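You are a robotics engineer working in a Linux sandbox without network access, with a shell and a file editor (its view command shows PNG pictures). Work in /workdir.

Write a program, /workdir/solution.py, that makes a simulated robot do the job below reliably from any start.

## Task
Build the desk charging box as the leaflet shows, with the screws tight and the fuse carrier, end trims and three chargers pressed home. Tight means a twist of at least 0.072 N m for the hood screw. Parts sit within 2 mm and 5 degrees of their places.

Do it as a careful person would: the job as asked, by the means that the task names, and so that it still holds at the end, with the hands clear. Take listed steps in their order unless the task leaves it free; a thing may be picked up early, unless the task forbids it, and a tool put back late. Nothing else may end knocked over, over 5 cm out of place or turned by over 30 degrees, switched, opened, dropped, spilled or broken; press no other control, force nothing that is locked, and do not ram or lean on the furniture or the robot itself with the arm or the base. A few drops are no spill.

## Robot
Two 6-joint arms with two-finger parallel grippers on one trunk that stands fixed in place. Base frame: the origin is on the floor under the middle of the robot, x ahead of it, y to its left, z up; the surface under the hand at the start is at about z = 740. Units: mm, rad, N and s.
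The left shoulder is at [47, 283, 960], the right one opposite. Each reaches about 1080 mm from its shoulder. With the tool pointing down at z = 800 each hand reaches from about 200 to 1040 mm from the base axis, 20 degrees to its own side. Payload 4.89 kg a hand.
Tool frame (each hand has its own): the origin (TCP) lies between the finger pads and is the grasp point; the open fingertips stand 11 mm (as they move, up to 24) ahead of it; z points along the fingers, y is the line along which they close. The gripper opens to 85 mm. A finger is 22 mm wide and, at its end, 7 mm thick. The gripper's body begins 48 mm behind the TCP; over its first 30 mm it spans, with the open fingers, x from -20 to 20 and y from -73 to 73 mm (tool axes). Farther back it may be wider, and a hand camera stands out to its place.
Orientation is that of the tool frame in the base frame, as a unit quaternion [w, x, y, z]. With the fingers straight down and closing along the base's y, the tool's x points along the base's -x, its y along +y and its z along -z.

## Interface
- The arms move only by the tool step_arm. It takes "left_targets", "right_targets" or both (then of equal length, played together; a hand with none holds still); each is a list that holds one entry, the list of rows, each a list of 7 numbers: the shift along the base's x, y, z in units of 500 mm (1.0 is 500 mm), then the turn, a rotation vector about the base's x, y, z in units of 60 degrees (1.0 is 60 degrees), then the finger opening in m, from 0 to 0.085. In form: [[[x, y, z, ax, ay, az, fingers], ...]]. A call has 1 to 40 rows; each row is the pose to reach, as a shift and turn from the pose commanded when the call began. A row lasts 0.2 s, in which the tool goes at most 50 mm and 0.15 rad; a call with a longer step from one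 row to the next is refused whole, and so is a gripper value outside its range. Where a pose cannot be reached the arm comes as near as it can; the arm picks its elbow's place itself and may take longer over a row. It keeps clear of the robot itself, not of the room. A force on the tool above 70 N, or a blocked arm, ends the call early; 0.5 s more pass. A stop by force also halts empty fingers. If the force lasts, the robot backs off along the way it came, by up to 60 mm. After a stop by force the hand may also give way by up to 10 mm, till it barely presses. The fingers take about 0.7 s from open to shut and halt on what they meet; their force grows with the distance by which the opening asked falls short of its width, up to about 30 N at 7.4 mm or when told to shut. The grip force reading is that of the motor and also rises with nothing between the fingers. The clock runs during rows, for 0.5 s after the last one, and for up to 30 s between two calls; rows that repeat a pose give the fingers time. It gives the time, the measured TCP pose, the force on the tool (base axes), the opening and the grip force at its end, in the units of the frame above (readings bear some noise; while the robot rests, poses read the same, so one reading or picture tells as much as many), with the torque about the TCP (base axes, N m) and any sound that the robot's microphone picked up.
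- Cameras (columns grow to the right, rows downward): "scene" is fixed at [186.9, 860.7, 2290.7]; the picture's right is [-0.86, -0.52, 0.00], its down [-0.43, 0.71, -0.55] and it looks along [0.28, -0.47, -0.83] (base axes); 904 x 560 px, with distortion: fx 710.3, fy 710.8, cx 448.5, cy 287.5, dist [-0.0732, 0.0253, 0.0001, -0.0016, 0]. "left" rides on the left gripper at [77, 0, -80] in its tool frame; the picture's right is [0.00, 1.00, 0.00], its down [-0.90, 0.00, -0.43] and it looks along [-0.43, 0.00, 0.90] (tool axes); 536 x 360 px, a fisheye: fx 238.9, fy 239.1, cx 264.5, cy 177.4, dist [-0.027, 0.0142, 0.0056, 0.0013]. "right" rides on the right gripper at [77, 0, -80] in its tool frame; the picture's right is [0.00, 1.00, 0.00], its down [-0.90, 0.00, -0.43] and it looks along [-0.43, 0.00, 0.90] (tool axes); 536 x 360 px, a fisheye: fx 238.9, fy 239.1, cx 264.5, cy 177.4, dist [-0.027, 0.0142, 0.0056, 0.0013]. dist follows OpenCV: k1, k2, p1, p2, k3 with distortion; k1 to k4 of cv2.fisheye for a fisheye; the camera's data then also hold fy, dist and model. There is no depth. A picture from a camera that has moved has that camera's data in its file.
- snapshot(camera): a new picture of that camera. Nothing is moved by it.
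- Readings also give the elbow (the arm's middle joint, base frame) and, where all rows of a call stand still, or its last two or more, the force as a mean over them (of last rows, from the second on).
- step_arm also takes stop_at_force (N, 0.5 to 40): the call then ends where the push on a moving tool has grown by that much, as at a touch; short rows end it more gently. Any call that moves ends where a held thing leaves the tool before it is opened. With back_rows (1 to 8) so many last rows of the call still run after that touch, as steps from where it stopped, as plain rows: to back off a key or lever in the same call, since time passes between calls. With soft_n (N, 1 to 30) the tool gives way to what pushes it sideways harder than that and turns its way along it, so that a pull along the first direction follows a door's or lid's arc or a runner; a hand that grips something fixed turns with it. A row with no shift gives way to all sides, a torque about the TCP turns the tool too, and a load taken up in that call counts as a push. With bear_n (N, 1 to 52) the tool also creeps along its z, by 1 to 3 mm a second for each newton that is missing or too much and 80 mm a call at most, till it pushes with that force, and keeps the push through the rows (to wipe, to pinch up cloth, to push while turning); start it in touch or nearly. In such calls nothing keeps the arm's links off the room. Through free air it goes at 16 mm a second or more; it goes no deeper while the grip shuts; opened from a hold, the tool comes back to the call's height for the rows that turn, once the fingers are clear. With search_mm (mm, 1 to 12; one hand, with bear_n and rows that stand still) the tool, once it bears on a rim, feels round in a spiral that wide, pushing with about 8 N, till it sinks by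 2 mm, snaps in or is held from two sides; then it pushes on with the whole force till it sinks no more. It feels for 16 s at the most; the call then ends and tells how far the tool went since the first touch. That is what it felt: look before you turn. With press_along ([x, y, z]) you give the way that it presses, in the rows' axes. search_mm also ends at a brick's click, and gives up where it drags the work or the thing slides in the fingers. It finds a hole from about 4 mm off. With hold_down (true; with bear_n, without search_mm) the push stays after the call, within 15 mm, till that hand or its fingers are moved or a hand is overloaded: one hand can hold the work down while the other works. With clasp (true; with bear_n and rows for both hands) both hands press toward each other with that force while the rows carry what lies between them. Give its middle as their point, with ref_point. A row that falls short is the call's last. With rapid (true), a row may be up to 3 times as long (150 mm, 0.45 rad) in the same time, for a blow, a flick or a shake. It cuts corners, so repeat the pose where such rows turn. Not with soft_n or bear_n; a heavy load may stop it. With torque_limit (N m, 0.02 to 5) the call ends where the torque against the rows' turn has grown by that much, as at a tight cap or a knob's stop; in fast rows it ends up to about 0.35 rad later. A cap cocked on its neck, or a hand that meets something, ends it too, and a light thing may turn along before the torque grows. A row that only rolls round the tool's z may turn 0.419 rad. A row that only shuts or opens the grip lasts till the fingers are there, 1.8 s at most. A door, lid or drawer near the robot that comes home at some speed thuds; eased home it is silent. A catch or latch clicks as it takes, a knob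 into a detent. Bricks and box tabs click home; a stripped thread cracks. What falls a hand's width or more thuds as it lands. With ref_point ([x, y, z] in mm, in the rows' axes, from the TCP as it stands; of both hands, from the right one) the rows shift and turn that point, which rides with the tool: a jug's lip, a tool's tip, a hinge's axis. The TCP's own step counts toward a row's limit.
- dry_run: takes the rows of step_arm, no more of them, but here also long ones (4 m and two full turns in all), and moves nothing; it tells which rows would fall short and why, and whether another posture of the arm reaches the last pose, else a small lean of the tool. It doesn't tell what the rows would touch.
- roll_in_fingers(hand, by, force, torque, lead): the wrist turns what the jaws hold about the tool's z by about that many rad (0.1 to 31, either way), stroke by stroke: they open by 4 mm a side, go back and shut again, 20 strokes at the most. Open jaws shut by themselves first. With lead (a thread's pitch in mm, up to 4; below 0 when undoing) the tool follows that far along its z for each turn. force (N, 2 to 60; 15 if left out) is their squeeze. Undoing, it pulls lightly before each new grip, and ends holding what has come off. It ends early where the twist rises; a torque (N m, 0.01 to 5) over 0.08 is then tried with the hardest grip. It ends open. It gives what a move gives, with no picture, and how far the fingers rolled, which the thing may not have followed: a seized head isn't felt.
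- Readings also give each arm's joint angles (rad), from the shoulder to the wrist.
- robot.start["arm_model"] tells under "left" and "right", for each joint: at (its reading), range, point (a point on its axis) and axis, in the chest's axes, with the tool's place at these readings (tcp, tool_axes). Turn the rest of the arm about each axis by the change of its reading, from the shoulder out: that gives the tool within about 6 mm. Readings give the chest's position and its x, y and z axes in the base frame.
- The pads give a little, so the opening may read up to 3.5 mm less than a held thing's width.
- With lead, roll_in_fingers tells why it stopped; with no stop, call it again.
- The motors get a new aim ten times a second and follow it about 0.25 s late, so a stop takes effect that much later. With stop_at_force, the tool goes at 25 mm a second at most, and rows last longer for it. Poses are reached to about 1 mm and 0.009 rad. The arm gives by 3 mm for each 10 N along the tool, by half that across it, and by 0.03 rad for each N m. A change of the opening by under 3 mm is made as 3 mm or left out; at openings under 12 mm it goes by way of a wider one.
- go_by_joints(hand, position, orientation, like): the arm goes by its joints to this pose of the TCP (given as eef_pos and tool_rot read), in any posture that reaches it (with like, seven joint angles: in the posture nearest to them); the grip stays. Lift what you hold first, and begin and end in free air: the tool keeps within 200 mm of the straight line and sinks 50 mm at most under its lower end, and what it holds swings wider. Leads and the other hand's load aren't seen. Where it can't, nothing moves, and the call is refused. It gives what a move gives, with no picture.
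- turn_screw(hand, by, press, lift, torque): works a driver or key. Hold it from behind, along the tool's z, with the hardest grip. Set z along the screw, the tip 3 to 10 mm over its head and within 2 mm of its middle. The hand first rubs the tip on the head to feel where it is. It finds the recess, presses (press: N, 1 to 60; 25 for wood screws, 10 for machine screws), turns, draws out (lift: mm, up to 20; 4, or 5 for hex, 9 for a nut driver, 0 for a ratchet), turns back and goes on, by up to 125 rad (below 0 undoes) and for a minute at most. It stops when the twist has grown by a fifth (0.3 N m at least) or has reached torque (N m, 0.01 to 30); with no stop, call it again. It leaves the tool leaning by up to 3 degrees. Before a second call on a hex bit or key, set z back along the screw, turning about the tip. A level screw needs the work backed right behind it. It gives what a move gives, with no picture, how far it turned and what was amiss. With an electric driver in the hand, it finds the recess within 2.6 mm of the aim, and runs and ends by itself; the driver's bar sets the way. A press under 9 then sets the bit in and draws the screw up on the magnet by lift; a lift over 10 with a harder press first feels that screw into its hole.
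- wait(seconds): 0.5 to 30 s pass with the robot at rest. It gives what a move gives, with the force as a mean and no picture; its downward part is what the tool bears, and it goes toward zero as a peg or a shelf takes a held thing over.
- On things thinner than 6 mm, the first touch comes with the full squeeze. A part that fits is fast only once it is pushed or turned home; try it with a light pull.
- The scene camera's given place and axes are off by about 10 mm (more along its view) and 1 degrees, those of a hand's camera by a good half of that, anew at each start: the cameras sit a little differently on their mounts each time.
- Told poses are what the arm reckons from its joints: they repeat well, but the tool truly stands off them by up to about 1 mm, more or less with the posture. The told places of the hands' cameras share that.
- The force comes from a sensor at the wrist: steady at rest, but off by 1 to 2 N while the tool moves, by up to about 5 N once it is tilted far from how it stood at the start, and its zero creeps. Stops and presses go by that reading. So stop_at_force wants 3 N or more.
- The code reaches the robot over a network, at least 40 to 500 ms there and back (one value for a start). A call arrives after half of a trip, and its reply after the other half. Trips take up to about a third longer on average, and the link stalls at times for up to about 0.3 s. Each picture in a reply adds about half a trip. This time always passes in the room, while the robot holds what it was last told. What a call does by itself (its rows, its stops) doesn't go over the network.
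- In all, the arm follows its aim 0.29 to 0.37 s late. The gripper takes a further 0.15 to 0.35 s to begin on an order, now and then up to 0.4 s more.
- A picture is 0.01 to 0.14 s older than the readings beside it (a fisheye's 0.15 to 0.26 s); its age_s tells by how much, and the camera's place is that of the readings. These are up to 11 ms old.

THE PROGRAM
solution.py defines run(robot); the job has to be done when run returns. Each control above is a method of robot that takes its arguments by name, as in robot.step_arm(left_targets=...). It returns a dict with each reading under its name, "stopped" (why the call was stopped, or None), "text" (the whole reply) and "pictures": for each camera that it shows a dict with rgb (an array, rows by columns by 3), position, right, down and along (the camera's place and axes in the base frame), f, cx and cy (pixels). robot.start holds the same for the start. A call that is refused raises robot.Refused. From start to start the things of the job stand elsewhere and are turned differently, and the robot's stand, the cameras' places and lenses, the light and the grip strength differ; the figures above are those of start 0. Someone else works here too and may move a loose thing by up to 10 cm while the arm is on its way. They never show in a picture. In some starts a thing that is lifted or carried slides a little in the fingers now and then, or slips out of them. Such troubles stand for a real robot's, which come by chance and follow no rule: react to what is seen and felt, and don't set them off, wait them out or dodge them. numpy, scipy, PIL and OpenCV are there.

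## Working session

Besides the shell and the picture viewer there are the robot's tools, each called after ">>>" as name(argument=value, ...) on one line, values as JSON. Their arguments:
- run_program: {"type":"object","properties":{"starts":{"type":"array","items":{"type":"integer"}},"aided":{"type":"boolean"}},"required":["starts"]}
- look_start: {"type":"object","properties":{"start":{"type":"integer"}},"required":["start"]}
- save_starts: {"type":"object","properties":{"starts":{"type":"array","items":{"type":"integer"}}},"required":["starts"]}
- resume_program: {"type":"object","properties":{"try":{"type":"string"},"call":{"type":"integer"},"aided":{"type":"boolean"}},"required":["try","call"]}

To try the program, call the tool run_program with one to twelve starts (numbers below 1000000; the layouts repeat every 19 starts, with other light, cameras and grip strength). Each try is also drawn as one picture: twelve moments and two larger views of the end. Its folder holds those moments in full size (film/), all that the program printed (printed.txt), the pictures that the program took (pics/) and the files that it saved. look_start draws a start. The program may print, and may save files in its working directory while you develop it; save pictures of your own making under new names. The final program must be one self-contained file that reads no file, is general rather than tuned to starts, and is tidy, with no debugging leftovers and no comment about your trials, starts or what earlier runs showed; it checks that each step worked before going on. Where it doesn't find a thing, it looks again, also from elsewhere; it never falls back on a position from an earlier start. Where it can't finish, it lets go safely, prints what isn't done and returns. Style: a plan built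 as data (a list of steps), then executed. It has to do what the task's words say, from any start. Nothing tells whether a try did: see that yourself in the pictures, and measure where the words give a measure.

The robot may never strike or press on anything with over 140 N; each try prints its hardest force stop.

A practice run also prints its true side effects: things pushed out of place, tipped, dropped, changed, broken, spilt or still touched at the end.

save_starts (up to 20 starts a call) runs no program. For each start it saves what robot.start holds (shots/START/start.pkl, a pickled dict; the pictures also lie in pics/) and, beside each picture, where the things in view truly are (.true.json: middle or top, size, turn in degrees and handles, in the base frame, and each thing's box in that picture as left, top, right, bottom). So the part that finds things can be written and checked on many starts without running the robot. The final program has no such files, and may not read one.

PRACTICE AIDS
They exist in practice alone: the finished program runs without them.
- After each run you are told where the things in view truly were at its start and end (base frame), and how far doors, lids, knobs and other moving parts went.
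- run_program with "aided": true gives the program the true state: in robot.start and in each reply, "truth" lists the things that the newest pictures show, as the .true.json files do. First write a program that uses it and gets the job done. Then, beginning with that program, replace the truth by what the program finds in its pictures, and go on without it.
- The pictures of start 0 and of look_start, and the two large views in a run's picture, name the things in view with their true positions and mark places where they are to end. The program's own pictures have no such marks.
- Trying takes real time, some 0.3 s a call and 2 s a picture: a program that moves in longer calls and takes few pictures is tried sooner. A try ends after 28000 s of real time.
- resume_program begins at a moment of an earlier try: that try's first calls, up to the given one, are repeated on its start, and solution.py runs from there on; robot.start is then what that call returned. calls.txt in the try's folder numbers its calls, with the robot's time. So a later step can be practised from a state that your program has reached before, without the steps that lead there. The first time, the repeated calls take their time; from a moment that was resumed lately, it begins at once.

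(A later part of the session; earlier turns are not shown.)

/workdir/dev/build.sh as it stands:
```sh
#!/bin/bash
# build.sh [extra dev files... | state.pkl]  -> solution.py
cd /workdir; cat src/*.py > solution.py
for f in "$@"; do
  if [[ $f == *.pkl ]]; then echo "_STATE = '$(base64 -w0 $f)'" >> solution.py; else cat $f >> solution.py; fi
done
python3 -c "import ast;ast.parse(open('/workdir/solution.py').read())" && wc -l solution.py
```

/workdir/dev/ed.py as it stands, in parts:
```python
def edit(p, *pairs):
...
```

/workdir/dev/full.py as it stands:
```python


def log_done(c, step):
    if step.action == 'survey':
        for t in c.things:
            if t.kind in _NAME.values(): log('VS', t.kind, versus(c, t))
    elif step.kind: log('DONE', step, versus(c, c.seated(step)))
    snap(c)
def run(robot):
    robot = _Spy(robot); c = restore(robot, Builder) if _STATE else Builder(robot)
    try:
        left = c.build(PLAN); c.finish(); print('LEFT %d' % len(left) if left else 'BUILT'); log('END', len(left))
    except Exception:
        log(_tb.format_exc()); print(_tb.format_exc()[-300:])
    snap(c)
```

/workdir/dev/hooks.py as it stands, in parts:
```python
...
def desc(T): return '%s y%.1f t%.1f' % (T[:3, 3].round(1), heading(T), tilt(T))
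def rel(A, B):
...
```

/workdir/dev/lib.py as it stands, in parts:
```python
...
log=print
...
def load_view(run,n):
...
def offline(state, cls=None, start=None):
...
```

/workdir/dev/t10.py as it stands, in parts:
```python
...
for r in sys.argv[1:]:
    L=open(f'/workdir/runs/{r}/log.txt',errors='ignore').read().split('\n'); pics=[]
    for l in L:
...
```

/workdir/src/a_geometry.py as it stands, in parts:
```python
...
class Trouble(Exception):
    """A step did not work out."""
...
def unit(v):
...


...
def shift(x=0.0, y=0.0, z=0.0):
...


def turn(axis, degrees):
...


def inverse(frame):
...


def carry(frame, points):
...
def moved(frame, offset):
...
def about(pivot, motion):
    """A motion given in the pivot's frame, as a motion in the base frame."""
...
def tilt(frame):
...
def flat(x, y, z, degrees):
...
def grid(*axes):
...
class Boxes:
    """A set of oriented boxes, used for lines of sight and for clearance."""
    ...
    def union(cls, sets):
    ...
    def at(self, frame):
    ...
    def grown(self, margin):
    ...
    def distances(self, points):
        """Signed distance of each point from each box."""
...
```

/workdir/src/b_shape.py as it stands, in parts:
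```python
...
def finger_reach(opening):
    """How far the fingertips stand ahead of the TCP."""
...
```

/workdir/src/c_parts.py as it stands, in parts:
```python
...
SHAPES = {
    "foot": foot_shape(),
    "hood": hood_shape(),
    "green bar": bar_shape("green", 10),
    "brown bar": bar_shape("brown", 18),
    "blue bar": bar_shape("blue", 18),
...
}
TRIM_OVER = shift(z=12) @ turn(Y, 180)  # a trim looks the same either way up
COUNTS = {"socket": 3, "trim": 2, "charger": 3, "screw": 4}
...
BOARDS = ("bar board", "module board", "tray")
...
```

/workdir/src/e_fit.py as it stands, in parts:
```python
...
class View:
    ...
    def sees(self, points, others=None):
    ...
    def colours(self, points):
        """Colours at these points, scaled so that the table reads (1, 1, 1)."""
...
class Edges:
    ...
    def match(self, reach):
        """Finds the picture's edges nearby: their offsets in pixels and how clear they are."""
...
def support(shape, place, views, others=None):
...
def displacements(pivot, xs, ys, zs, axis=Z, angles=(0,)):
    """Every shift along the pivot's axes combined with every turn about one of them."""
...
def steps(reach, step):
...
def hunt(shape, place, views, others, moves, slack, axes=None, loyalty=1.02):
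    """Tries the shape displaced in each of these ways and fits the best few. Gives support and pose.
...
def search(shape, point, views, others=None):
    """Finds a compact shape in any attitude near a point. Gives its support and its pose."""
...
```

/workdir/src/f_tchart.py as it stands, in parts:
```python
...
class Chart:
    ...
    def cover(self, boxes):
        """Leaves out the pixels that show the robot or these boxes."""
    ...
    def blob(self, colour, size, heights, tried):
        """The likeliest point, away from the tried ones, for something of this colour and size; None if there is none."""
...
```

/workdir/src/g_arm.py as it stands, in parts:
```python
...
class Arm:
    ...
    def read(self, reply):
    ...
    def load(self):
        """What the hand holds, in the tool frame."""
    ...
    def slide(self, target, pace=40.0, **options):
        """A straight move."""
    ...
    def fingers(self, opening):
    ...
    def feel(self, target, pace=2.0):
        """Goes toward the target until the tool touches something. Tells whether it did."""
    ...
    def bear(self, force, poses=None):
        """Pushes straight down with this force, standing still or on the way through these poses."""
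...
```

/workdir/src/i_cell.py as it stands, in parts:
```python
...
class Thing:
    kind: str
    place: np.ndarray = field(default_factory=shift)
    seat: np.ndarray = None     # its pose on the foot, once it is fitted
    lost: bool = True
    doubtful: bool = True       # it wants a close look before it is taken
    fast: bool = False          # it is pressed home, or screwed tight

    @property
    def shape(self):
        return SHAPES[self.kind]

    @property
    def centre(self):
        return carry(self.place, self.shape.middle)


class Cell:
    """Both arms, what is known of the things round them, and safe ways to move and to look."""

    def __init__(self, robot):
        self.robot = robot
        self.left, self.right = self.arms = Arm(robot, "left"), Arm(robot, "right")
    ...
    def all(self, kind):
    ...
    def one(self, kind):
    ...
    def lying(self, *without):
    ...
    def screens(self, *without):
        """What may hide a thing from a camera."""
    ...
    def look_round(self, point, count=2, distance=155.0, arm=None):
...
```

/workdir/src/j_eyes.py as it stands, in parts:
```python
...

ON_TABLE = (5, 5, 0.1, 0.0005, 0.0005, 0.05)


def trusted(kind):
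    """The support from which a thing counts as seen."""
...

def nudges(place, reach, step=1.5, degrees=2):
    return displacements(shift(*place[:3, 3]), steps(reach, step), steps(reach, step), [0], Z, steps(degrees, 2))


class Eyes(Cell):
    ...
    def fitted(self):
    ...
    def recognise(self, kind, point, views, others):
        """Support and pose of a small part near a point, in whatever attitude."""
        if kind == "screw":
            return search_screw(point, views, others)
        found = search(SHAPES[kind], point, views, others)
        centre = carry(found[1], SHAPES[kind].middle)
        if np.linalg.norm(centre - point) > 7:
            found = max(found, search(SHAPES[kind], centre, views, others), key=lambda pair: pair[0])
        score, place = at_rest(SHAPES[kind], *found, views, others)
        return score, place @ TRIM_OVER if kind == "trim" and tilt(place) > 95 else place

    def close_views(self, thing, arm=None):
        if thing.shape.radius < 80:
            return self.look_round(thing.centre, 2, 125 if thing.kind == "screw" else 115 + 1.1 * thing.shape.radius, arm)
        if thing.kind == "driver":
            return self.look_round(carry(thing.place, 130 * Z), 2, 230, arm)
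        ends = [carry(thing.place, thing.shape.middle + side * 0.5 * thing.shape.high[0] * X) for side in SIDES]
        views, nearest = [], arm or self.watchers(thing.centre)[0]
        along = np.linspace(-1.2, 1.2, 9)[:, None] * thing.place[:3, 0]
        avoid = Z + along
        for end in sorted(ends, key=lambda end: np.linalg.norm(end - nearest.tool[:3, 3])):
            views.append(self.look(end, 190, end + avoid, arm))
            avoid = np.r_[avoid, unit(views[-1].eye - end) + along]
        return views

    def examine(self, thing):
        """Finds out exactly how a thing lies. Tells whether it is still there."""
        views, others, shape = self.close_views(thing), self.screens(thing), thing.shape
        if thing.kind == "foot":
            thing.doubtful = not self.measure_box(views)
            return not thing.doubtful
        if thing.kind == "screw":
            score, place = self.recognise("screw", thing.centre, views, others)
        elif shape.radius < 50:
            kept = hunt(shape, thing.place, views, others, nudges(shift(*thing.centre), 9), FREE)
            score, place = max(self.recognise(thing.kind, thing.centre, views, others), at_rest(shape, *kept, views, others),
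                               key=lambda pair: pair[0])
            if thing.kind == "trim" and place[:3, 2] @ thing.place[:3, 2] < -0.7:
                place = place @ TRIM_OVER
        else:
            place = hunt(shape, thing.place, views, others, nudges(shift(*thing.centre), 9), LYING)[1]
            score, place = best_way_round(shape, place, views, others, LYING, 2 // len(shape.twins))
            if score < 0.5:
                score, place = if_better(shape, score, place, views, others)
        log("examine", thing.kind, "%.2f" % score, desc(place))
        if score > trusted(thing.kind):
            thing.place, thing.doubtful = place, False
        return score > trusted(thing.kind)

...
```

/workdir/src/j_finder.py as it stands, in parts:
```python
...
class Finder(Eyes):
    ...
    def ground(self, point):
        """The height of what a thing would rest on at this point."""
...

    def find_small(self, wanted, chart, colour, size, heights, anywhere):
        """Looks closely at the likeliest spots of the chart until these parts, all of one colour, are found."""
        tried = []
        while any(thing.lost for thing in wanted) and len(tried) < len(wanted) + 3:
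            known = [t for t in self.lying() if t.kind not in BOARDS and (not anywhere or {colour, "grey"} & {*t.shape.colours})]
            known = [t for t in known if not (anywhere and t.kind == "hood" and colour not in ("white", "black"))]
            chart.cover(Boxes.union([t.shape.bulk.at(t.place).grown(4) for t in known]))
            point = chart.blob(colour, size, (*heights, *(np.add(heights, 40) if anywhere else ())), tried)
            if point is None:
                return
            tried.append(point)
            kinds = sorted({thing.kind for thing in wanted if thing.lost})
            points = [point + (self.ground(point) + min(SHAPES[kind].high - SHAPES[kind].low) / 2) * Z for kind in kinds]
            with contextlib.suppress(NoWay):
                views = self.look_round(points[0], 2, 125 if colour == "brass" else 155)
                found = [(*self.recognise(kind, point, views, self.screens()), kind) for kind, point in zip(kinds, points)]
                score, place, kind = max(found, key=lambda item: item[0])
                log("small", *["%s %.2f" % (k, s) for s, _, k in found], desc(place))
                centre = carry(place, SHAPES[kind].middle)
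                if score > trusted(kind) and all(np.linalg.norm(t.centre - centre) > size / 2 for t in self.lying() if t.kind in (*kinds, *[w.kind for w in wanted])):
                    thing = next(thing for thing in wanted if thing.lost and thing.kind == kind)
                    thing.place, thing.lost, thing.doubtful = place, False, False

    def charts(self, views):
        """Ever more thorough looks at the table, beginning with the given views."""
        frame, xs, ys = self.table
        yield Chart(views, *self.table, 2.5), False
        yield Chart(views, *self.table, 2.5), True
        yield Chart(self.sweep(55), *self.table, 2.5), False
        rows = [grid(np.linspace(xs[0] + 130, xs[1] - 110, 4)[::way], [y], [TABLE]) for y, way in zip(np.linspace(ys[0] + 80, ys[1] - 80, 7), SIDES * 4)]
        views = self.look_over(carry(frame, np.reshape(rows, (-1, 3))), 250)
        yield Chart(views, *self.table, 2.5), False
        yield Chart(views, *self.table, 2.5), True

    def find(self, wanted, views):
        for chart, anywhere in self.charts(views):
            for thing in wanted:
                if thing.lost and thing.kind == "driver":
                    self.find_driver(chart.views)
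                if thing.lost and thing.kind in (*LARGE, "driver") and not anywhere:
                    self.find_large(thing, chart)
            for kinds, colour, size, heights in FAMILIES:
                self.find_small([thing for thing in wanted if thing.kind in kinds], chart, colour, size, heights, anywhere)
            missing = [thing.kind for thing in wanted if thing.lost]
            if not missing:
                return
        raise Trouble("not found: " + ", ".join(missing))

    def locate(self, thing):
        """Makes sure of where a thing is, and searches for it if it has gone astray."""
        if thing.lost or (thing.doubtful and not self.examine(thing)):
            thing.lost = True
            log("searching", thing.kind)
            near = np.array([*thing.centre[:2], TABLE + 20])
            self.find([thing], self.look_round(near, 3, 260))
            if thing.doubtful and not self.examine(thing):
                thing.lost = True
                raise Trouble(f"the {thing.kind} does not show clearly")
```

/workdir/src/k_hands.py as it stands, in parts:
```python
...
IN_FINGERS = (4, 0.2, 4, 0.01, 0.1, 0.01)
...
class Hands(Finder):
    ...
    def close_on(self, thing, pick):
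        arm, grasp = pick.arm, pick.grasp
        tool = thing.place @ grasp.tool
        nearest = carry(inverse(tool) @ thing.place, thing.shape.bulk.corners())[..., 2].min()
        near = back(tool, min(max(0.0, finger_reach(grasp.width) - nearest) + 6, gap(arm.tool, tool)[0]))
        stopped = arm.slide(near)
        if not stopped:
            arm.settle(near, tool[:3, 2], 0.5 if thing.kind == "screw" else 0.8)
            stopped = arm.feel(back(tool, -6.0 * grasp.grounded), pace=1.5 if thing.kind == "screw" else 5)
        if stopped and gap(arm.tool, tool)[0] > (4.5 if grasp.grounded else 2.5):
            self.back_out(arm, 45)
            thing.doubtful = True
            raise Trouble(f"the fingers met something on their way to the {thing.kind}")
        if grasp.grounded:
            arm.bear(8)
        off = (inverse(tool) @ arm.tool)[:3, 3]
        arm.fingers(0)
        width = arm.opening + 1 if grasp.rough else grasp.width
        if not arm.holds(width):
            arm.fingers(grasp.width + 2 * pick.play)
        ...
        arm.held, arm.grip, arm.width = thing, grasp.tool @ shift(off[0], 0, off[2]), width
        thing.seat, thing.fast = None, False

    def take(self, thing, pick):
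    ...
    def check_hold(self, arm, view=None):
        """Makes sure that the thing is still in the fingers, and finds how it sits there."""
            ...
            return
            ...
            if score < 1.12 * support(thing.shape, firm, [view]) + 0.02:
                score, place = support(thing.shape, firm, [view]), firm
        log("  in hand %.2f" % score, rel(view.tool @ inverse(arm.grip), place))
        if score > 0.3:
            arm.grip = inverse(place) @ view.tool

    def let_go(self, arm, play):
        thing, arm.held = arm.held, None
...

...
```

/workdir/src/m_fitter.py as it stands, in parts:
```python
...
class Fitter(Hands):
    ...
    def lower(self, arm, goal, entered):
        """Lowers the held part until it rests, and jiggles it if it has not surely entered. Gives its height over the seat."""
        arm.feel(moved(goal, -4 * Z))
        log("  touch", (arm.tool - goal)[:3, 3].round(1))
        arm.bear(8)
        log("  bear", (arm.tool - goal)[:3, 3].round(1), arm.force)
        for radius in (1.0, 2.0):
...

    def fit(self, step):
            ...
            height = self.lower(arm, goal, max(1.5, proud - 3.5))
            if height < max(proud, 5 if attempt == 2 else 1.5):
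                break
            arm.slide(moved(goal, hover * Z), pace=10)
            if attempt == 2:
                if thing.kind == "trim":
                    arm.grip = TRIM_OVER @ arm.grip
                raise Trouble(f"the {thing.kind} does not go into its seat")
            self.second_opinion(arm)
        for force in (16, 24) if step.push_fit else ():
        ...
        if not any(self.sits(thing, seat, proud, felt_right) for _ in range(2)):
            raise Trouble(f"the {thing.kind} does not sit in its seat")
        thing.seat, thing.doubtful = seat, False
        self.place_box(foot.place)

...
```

View /workdir/pics/a.png

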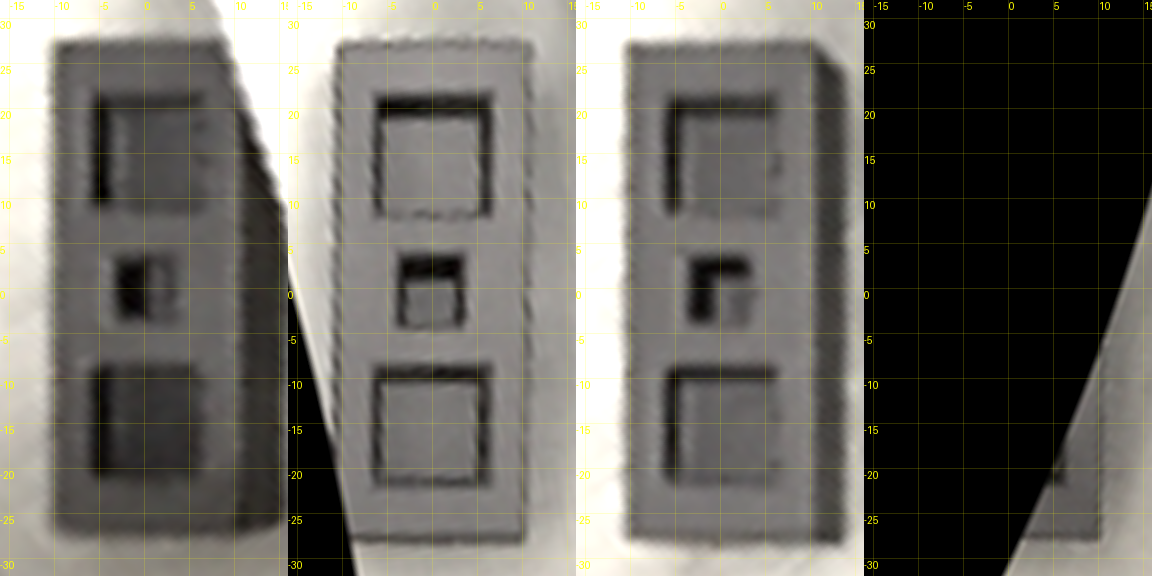

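```bash
cd /workdir; python3 - <<'E'
exec(open('/workdir/dev/lib.py').read())
import re
def mottle(way,view):
    face=carry(way,grid(steps(7.5,.75),steps(23,.75),[12.2]).reshape(-1,3)); seen=view.sees(face)
    if unit(view.eye-face.mean(0))@way[:3,2]<0.4 or seen.mean()<.7: return None
    light=view.colours(face).mean(1).reshape(21,-1).astype(np.float32)
    grooves=1-light/cv2.morphologyEx(light,cv2.MORPH_CLOSE,np.ones((7,7)))
    return round(float(np.percentile(grooves.ravel()[seen],90)),2)
V=[load_view('035_start92',k) for k in (229,230,232,233)]
sc,T=search(SHAPES['trim'],np.array([727,206,746.]),V,None)
if tilt(T)>90: T=T@TRIM_OVER
print('under',[mottle(T,v) for v in V])
for f in sorted(glob.glob('/workdir/runs/03[45]_start*/log.txt')):
    r=f.split('/')[-2]; pics=[]; out=[]
    for l in open(f,errors='ignore'):
        m=re.search(r'picture (\d+)',l)
        if m: pics.append(int(m.group(1)))
        m=re.search(r'small.* trim ([\d.]+) \[(.*?)\] y([-\d.]+) t([\d.]+)',l)
        if m and float(m.group(1))>.6 and float(m.group(4))<1 and 'switch 0.[6-9]' not in l:
            p=list(map(float,m.group(2).split())); T=flat(*p,float(m.group(3)))
            out+=[mottle(T,load_view(r,n)) for n in pics[-2:]]
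    print(r[-2:],out,end='; ')
E
```

```text
under [0.39, 0.57, 0.48, None]
57 [0.08, 0.05, 0.04, 0.06]; 58 [0.02, 0.02, 0.01, 0.02]; 59 [0.02, 0.01, 0.01, 0.03]; 60 [0.04, 0.02, 0.02, 0.04]; 62 [0.06, 0.04, 0.04, 0.07]; 63 [0.1, 0.06, 0.07, 0.13]; 64 [0.04, 0.07]; 66 [0.09, 0.05, 0.05, 0.11]; 67 [0.05, 0.03, 0.03, 0.06]; 68 [0.08, 0.08, 0.08, 0.11]; 69 [0.04, 0.02, 0.02, 0.03]; 70 [0.03, 0.01, 0.02, 0.02]; 77 [0.1, 0.11, 0.09, 0.11, 0.11, 0.11]; 81 [0.07, 0.05, 0.05, 0.1]; 82 [0.08, 0.05, 0.05, 0.1, 0.09, 0.08]; 83 [0.06, 0.04, 0.03, 0.06]; 84 [0.03, 0.02, 0.02, 0.04]; 85 [0.06, 0.03, 0.04, 0.06]; 86 [0.08, 0.05, 0.04, 0.09]; 87 [0.07, 0.05, 0.04, 0.09]; 88 [0.03, 0.02, 0.02, 0.04]; 89 [0.06, 0.03, 0.03, 0.06]; 92 [0.07, 0.04, 0.04, 0.08]; 93 [0.05, 0.03, 0.03, 0.05]; 
```

```bash
cd /workdir; python3 - <<'E'
exec(open('/workdir/dev/ed.py').read())
edit('src/c_parts.py',("TRIM_OVER = shift(z=12) @ turn(Y, 180)  # a trim looks the same either way up","TRIM_OVER = shift(z=12) @ turn(Y, 180)  # a trim has the same outline either way up"))
edit('src/i_cell.py',("""    fast: bool = False          # it is pressed home, or screwed tight
""","""    fast: bool = False          # it is pressed home, or screwed tight
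    misses: int = 0             # how often it was not where it seemed to be
"""),("""        return carry(self.place, self.shape.middle)

""","""        return carry(self.place, self.shape.middle)

    def missed(self, why):
        \"\"\"Notes that the thing could not be taken where it seemed to be. Gives the trouble to raise.\"\"\"
        self.doubtful, self.misses = True, self.misses + 1
        return Trouble(why)

"""))
edit('src/j_eyes.py',("""def nudges(place""",'''def trim_way_up(place, views, others):
    """A trim's pose, turned over if the views call for it: its top is plain, and its underside has pockets."""
    plainness = 0.0
    for (way, sign), view in itertools.product(((place, 1), (place @ TRIM_OVER, -1)), views):
        face = carry(way, grid(steps(7.5, 0.75), steps(23, 0.75), [12.2]).reshape(-1, 3))
        seen = view.sees(face, others)
        if unit(view.eye - face.mean(0)) @ way[:3, 2] > 0.4 and seen.mean() > 0.7:
            light = view.colours(face).mean(1).reshape(21, -1).astype(np.float32) + 0.01
            grooves = 1 - light / cv2.morphologyEx(light, cv2.MORPH_CLOSE, np.ones((7, 7)))
            plainness += sign * (0.25 - np.percentile(grooves.ravel()[seen], 90))
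    return place @ TRIM_OVER if plainness < 0 else place


def nudges(place'''),
("""        return score, place @ TRIM_OVER if kind == "trim" and tilt(place) > 95 else place
""","""        if kind == "trim":
            place = trim_way_up(place @ TRIM_OVER if tilt(place) > 95 else place, views, others)
        return score, place
"""),
("""            if thing.kind == "trim" and place[:3, 2] @ thing.place[:3, 2] < -0.7:
                place = place @ TRIM_OVER
""","""            if thing.kind == "trim":
                place = trim_way_up(place @ TRIM_OVER if place[:3, 2] @ thing.place[:3, 2] < -0.7 else place, views, others)
            score *= not self.buried(carry(place, shape.middle), thing)
"""),
("""    def close_views(self""",'''    def buried(self, point, *without):
        """Tells whether a point lies well inside something else, where the middle of a loose part cannot be."""
        return self.screens(*without).distances(point).min() < -2.5

    def close_views(self'''),
("""            thing.doubtful = True
            raise Trouble(f"the {thing.kind} does not show where it was")""","""            raise thing.missed(f"the {thing.kind} does not show where it was")"""))
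edit('src/k_hands.py',
("""            thing.doubtful = True
            raise Trouble(f"the fingers met something""","""            raise thing.missed(f"the fingers met something"""),
("""            thing.doubtful = True
            raise Trouble(f"the fingers did not close""","""            raise thing.missed(f"the fingers did not close"""),
("""                thing.doubtful = True
                raise Trouble(f"the fingers do not get at""","""                raise thing.missed(f"the fingers do not get at"""),
("        thing.seat, thing.fast = None, False\n","        thing.seat, thing.fast, thing.misses = None, False, 0\n"),
("""                score, place = support(thing.shape, firm, [view]), firm
""","""                score, place = support(thing.shape, firm, [view]), firm
            if score < 0.45 and thing.shape.radius < 50:
                self.check_far_slide(arm, view, score)
"""),
("""    def let_go(self""",'''    def check_far_slide(self, arm, view, score):
        """Gives up a hold if the thing shows much better far from where it should sit in the fingers."""
        thing, meant = arm.held, view.tool @ inverse(arm.grip)
        moves = displacements(view.tool @ shift(z=finger_reach(arm.width) - 10), steps(36, 2), [0], steps(16, 2), Y, steps(30, 6))
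        better, place = hunt(thing.shape, meant, [view], None, moves, IN_FINGERS, view.tool)
        log("  far slide %.2f" % better, rel(meant, place))
        if better > max(0.5, 1.3 * score):
            arm.grip = inverse(place) @ view.tool
            raise Trouble(f"the {thing.kind} has slid far in the fingers")

    def let_go(self'''))
edit('src/m_fitter.py',
("""        arm.feel(moved(goal, -4 * Z))
        log("  touch", (arm.tool - goal)[:3, 3].round(1))
        arm.bear(8)
""","""        if not arm.feel(moved(goal, -5 * Z)):
            return -np.inf
        log("  touch", (arm.tool - goal)[:3, 3].round(1))
        arm.bear(8)
"""),
("""            if height < max(proud, 5 if attempt == 2 else 1.5):
                break
            arm.slide(moved(goal, hover * Z), pace=10)
            if attempt == 2:
                if thing.kind == "trim":
""","""            if -5 < height < max(proud, 5 if attempt == 2 else 1.5):
                break
            arm.slide(moved(goal, hover * Z), pace=10)
            if attempt == 2:
                if thing.kind == "trim" and height > 0:
"""),
("""            raise Trouble(f"the {thing.kind} does not sit in its seat")
""","""            raise thing.missed(f"the {thing.kind} does not sit in its seat")
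"""))
edit('src/j_finder.py',
(("    def find_small(self","    def charts(self"),'''    def identify(self, wanted, point, least=0.0):
        """Looks closely at a spot of the table for one of these small parts."""
        kinds = sorted({thing.kind for thing in wanted if thing.lost})
        points = [point + (self.ground(point) + min(SHAPES[kind].high - SHAPES[kind].low) / 2) * Z for kind in kinds]
        with contextlib.suppress(NoWay):
            views = self.look_round(points[0], 2, 125 if "screw" in kinds else 155)
            found = [(*self.recognise(kind, point, views, self.screens()), kind) for kind, point in zip(kinds, points)]
            score, place, kind = max(found, key=lambda item: item[0])
            log("small", *["%s %.2f" % (k, s) for s, _, k in found], desc(place))
            shape = SHAPES[kind]
            centre, alike = carry(place, shape.middle), [t for t in self.lying() if t.kind in {w.kind for w in wanted}]
            is_new = all(np.linalg.norm(t.centre - centre) > shape.radius / 2 for t in alike)
            if score > max(least, trusted(kind)) and is_new and (kind == "screw" or not self.buried(centre)):
                thing = next(thing for thing in wanted if thing.lost and thing.kind == kind)
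                thing.place, thing.lost, thing.doubtful = place, False, False

    def find_small(self, wanted, chart, colour, size, heights, anywhere):
        """Looks closely at the likeliest spots of the chart until these parts, all of one colour, are found."""
        tried = []
        while any(thing.lost for thing in wanted) and len(tried) < len(wanted) + 3:
            known = [t for t in self.lying() if t.kind not in BOARDS and (not anywhere or {colour, "grey"} & {*t.shape.colours})]
            known = [t for t in known if not (anywhere and t.kind == "hood" and colour not in ("white", "black"))]
            chart.cover(Boxes.union([t.shape.bulk.at(t.place).grown(4) for t in known]))
            point = chart.blob(colour, size, (*heights, *(np.add(heights, 40) if anywhere else ())), tried)
            if point is None:
                return
            tried.append(point)
            self.identify(wanted, point)

    def find_on_box(self, thing):
        """Looks for a small part all along the box, where the charts do not tell it from what is fitted."""
        spots = carry(self.one("foot").place, grid(np.arange(-165, 181, 31), [0], [0]).reshape(-1, 3)) * (1, 1, 0)
        for spot in sorted([thing.centre * (1, 1, 0), *spots], key=lambda spot: np.linalg.norm(spot - thing.centre)):
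            if thing.lost:
                self.identify([thing], spot, 0.55)

'''),
("""            missing = [thing.kind for thing in wanted if thing.lost]
""","""            if anywhere and self.surveyed and wanted[0].shape.radius < 50:
                self.find_on_box(wanted[0])
            missing = [thing.kind for thing in wanted if thing.lost]
"""),
("""        if thing.lost or (thing.doubtful and not self.examine(thing)):
            thing.lost = True
""","""        if thing.lost or (thing.doubtful and (thing.misses > 2 or not self.examine(thing))):
            thing.lost, thing.misses = True, 0
"""))
E
grep -n "def sample" -A12 src/d_camera.py | head -20; cat dev/ed.py; ls runs/035_start92/state_08* ; grep -a "snap" runs/035_start92/log.txt | tail -4
```

```text
18:def sample(image, pixels):
19-    pixels = np.asarray(pixels, np.float32)
20-    count = pixels.size // 2
21-    padded = np.resize(pixels.reshape(-1, 2), (count // 1024 + 1, 1024, 2))
22-    values = cv2.remap(image, padded, None, cv2.INTER_LINEAR, borderMode=cv2.BORDER_REPLICATE)
23-    return values.reshape(-1, *image.shape[2:])[:count].reshape(*pixels.shape[:-1], *image.shape[2:])
24-
25-
26-class Lens:
27-    """The fisheye model."""
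28-
29-    def __init__(self, picture):
30-        self.focal = np.array([picture["f"], picture["fy"]])
def edit(p, *pairs):
    p='/workdir/'+p; s=open(p).read()
    for a,b in pairs:
        if isinstance(a,tuple):
            i=s.index(a[0]); j=s.index(a[1],i+1) if a[1] else len(s); s=s[:i]+b+s[j:]
        else:
            assert s.count(a)>=1,(p,a); s=s.replace(a,b)
    open(p,'w').write(s)
runs/035_start92/state_0805.pkl
runs/035_start92/state_0822.pkl
runs/035_start92/state_0835.pkl
runs/035_start92/state_0852.pkl
runs/035_start92/state_0864.pkl
[835 2423s] snap 835 {}
[852 2472s] snap 852 {}
[864 2499s] snap 864 {}
[1006 2797s] snap 1006 {}
```

```bash
cd /workdir; python3 - <<'E'
exec(open('/workdir/dev/ed.py').read())
edit('src/j_finder.py',("def find_on_box(self, thing):","def find_on_box(self, thing, least):"),("self.identify([thing], spot, 0.55)","self.identify([thing], spot, least)"),
("        for chart, anywhere in self.charts(views):","        for count, (chart, anywhere) in enumerate(self.charts(views)):"),
("self.find_on_box(wanted[0])","self.find_on_box(wanted[0], CLEARLY if count < 2 else 0.0)"))
edit('src/j_eyes.py',("ON_TABLE = (5, 5, 0.1, 0.0005, 0.0005, 0.05)\n","ON_TABLE = (5, 5, 0.1, 0.0005, 0.0005, 0.05)\nCLEARLY = 0.55  # the support that is asked where a mistake is likely\n"),
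("            score *= not self.buried(carry(place, shape.middle), thing)\n","""            if self.buried(carry(place, shape.middle), thing) or (thing.misses and score < CLEARLY):
                score = 0.0
"""))
exec(open('/workdir/dev/lib.py').read())
d=pickle.load(open('/workdir/runs/035_start92/state_0864.pkl','rb'))
foot=[t for t in d['things'] if t['kind']=='foot'][0]['place']
t=min([t for t in d['things'] if t['kind']=='trim'],key=lambda t:abs(t['place'][1,3]+200)); t['place']=foot@shift(-160,0,47); t['doubtful']=True; t['misses']=1
d['call']=905; pickle.dump(d,open('/workdir/dev/s92.pkl','wb'))
# offline far slide
c=offline('/workdir/runs/035_start92/state_0864.pkl',Builder)
for n in (220,221):
    v=load_view('035_start92',n); k,p=v.d['held'][0]; a=c.left; a.held=c.one('trim'); a.grip=inverse(p)@v.tool; a.width=22; a.tool=v.tool
    try: c.check_hold(a,v)
    except Trouble as e: print(e)
E
dev/build.sh dev/hooks.py dev/full.py dev/s92.pkl; grep -n "^90[3-7]" runs/035_start92/calls.txt | cut -c1-100
```

```text
  firm 0.09 free 0.21 [ 0.02 -3.51  7.85] [12.1  0.  -0. ]
  far slide 0.43 [  0.02 -27.52  -6.38] [18.3 -0.  -0. ]
  in hand 0.21 [ 0.01 -3.52  7.85] [12.1  0.  -0. ]
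  firm 0.19 free 0.26 [ 0.   -5.43  4.91] [ 8.  0. -0.]
  far slide 0.39 [ -0.01 -25.12  -5.09] [19.4 -0.  -0. ]
  in hand 0.26 [ 0.   -5.42  4.91] [ 8.  0. -0.]
2933 solution.py
903:903 2072.5 s step_arm
904:904 2073.9 s step_arm
905:905 2074.2 s snapshot
906:906 2076.8 s wait
907:907 2078.9 s step_arm
```

```bash
cd /workdir; python3 - <<'E'
exec(open('/workdir/dev/ed.py').read())
edit('src/k_hands.py',(("        moves = displacements(view.tool @ shift(z=finger_reach(arm.width) - 10), steps(36","        log(\"  far slide"),
"""        moves = displacements(view.tool @ shift(z=finger_reach(arm.width) - 10), steps(6, 2), [0], steps(16, 2), Y, steps(24, 6))
        slid = [about(view.tool, shift(x)) @ meant for x in steps(36, 12)]
        better, place = max((hunt(thing.shape, way, [view], None, moves, IN_FINGERS, view.tool) for way in slid),
                            key=lambda pair: pair[0])
"""))
exec(open('/workdir/dev/lib.py').read())
import re
c=offline('/workdir/runs/035_start92/state_0864.pkl',Builder)
def test(r,n,w):
    v=load_view(r,n); k,p=v.d['held'][0]; a=c.left; a.held=c.one(k); a.grip=inverse(p)@v.tool; a.width=w; a.tool=v.tool
    try: c.check_hold(a,v)
    except Trouble as e: print(e)
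for n in (220,221): test('035_start92',n,22)
for r,call in (('034_start60',309),('034_start57',293),('034_start57',416),('035_start87',506),('034_start68',431),('034_start68',428)):
    n=[int(m.group(1)) for l in open(f'/workdir/runs/{r}/log.txt',errors='ignore') for m in [re.match(r'\[%d .*picture (\d+)'%call,l)] if m][0]
    print(r,n); test(r,n,load_view(r,n).d['opening']+1)
E
```

```text
  firm 0.09 free 0.21 [ 0.02 -3.51  7.85] [12.1  0.  -0. ]
  far slide 0.51 [  0.02 -22.95   6.59] [ 1.3 -0.  -0. ]
the trim has slid far in the fingers
  firm 0.19 free 0.26 [ 0.   -5.43  4.91] [ 8.  0. -0.]
  far slide 0.42 [ -0.01 -38.12 -11.74] [11.8 -0.  -0. ]
  in hand 0.26 [ 0.   -5.42  4.91] [ 8.  0. -0.]
034_start60 90
  firm 0.40 free 0.44 [ 0.01  0.3  -1.25] [ 1.8 -0.  -0. ]
  far slide 0.44 [ 0.01  0.01 -1.24] [ 1.8 -0.  -0. ]
  in hand 0.40 [-0.   -0.29  0.  ] [-0. -0.  0.]
034_start57 95
  firm 0.32 free 0.43 [-0.15 -0.85  1.41] [-1.1  0.1 -0.2]
  far slide 0.43 [-0.16 -0.19  1.41] [-1.1  0.1 -0.2]
  in hand 0.43 [-0.16 -0.19  1.41] [-1.1  0.1 -0.2]
034_start57 121
  firm 0.37 free 0.39 [ 3.66 -0.01  3.01] [ 0.   2.  -0.3]
  far slide 0.39 [ 1.02 -0.03 23.84] [ -0.  -23.7  -0.1]
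  in hand 0.37 [-0.   -0.01  0.02] [-0.  0. -0.]
035_start87 151
  firm 0.38 free 0.42 [ 1.02 -0.1   0.44] [-0.1 -0.5  0. ]
  far slide 0.43 [ 2.51 -0.25  1.72] [-0.1  0.1  0.3]
  in hand 0.38 [ 0.01 -0.    0.15] [-0. -0. -0.]
034_start68 117
  firm 0.39 free 0.42 [ 0.55  0.03 -0.57] [ 0.2 -0.1 -0. ]
  far slide 0.42 [ 0.51  0.03 -0.57] [ 0.3 -0.1 -0. ]
  in hand 0.39 [-0.03 -0.   -0.  ] [ 0.1  0.  -0. ]
034_start68 116
  firm 0.41 free 0.44 [ 0.85  0.   -0.6 ] [ 0.1 -0.4  0.1]
  far slide 0.44 [ 0.15  0.02 -0.6 ] [ 0.1 -0.4  0.1]
  in hand 0.41 [-0.7   0.02 -0.  ] [ 0.  0. -0.]
```

```bash
cd /workdir; python3 - <<'E'
exec(open('/workdir/dev/ed.py').read())
edit('src/k_hands.py',("""        if better > max(0.5, 1.3 * score):
            arm.grip = inverse(place) @ view.tool
            raise Trouble(f"the {thing.kind} has slid far in the fingers")
""","""        if better > max(0.33, 1.3 * score):
            arm.grip = inverse(place) @ view.tool
            raise Trouble(f"the {thing.kind} has slid far in the fingers")
        if better < 0.3 * 0.85 ** self.troubles:
            raise Trouble(f"the {thing.kind} does not show in the fingers")
"""))
E
dev/build.sh dev/hooks.py dev/full.py dev/s92.pkl
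```

```text
2937 solution.py
```

>>> resume_program(try="035_start92", call=905, aided=true)

```text
start 92: the program ran to its end; ended at 2572 s after 221 calls; force stops 0; side effects: none; picture: runs/036_start92/film.png
truly, at the start (base frame, mm): charging box foot middle [627.0, 120.0, 762.0], turned -110.0 degrees; green busbar middle [791.0, 76.0, 767.0], turned -89.0 degrees; brown busbar middle [827.0, 76.0, 771.0], turned -89.0 degrees; blue busbar middle [863.0, 77.0, 771.0], turned -89.0 degrees; fuse block middle [691.0, 547.0, 760.0], turned -53.0 degrees; switch module middle [807.0, 592.0, 766.0], turned 100.0 degrees; socket module middle [895.0, 495.0, 772.0], turned -90.0 degrees; socket module middle [830.0, 452.0, 772.0], turned -179.0 degrees; socket module middle [895.0, 365.0, 772.0], turned -90.0 degrees; usb module middle [795.0, 380.0, 772.0], turned -90.0 degrees; window hood middle [927.0, 78.0, 775.0], turned -89.0 degrees; fuse carrier middle [677.0, 371.0, 758.0], turned -154.0 degrees; hood screw middle [832.0, -145.0, 748.0], turned 53.0 degrees; hood screw middle [690.0, -214.0, 760.0], turned -90.0 degrees; hood screw middle [737.0, -249.0, 756.0], turned -117.0 degrees; hood screw middle [657.0, -314.0, 743.0], turned -81.0 degrees
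truly, at the end (base frame, mm): charging box foot middle [629.0, 121.0, 762.0], turned -110.0 degrees; fuse block middle [671.0, 232.0, 761.0], turned 70.0 degrees; switch module middle [654.0, 187.0, 770.0], turned -110.0 degrees; socket module middle [618.0, 89.0, 768.0], turned -110.0 degrees; socket module middle [600.0, 41.0, 768.0], turned -110.0 degrees; usb module middle [582.0, -9.0, 768.0], turned 70.0 degrees; window hood middle [627.0, 113.0, 771.0], turned -110.0 degrees; fuse carrier middle [671.0, 232.0, 776.0], turned -110.0 degrees; end trim middle [685.0, 272.0, 793.0], turned -110.0 degrees; end trim middle [568.0, -45.0, 793.0], turned 70.0 degrees; cube charger middle [636.0, 138.0, 793.0], turned -110.0 degrees; cube charger middle [600.0, 41.0, 793.0], turned -110.0 degrees; cube charger middle [618.0, 89.0, 793.0], turned -110.0 degrees
BUILT
```

```bash
cd /workdir; grep -a "examine\|take \|TROUBLE\|search\|small\|blob\|hand over\|set aside\|STEP fit trim\|SEAT\|taker" runs/036_start92/log.txt | cut -c1-140 | head -30
```

```text
[905 1174s] STEP fit trim (-160, 0, 47.0) 0
[910 1184s] examine trim 0.00 [696.9 286.5 778.3] y68.7 t55.3
[910 1184s] searching trim
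[917 1196s]   blob black 0.71 [729. 217.]
[922 1203s] small trim 0.78 [726.5 206.1 752. ] y-39.1 t180.0
[922 1204s] take trim right 56.0 [  8.   0. -11.] y180.0 t0.0 7.0
[931 1216s] hand over to 22.0 [ 0.   0.  27.3] y-90.0 t180.0 at [591.5  -3.9 929.5] y-132.0 t85.0
[939 1235s]   taker sees 0.84 [-0.02 -0.41  0.69] [-0.4 -0.2 -0.2]
[969 1308s] SEAT trim 0.86 at seat 0.73 [-0.31  0.26  0.09] [-0.5  0.   0. ]
[977 1327s] STEP fit trim (178, 0, 47.0) 0
[977 1328s] take trim right 22.0 [ 0.   0.  27.3] y-90.0 t180.0 7.0
[1006 1401s] SEAT trim 0.86 at seat 0.44 [-1.05 -0.11  0.22] [ 0.2  0.3 -0.2]
[1014 1422s] take charger right 44.0 [ 0.   0.  46.1] y-0.0 t180.0 7.0
[1047 1496s] SEAT charger 0.81 at seat 0.70 [0.11 0.49 0.08] [ 0.1 -0.1 -0.4]
[1055 1519s] take charger right 44.0 [ 0.   0.  46.1] y-0.0 t180.0 7.0
[1084 1586s] SEAT charger 0.86 at seat 0.62 [-1.29  0.39 -0.02] [0.  1.  0.1]
[1092 1608s] take charger right 44.0 [ 0.   0.  46.1] y-0.0 t180.0 7.0
[1117 1668s] SEAT charger 0.87 at seat 0.69 [ 0.07 -0.13 -0.09] [-0.6 -0.8 -0.2]
```

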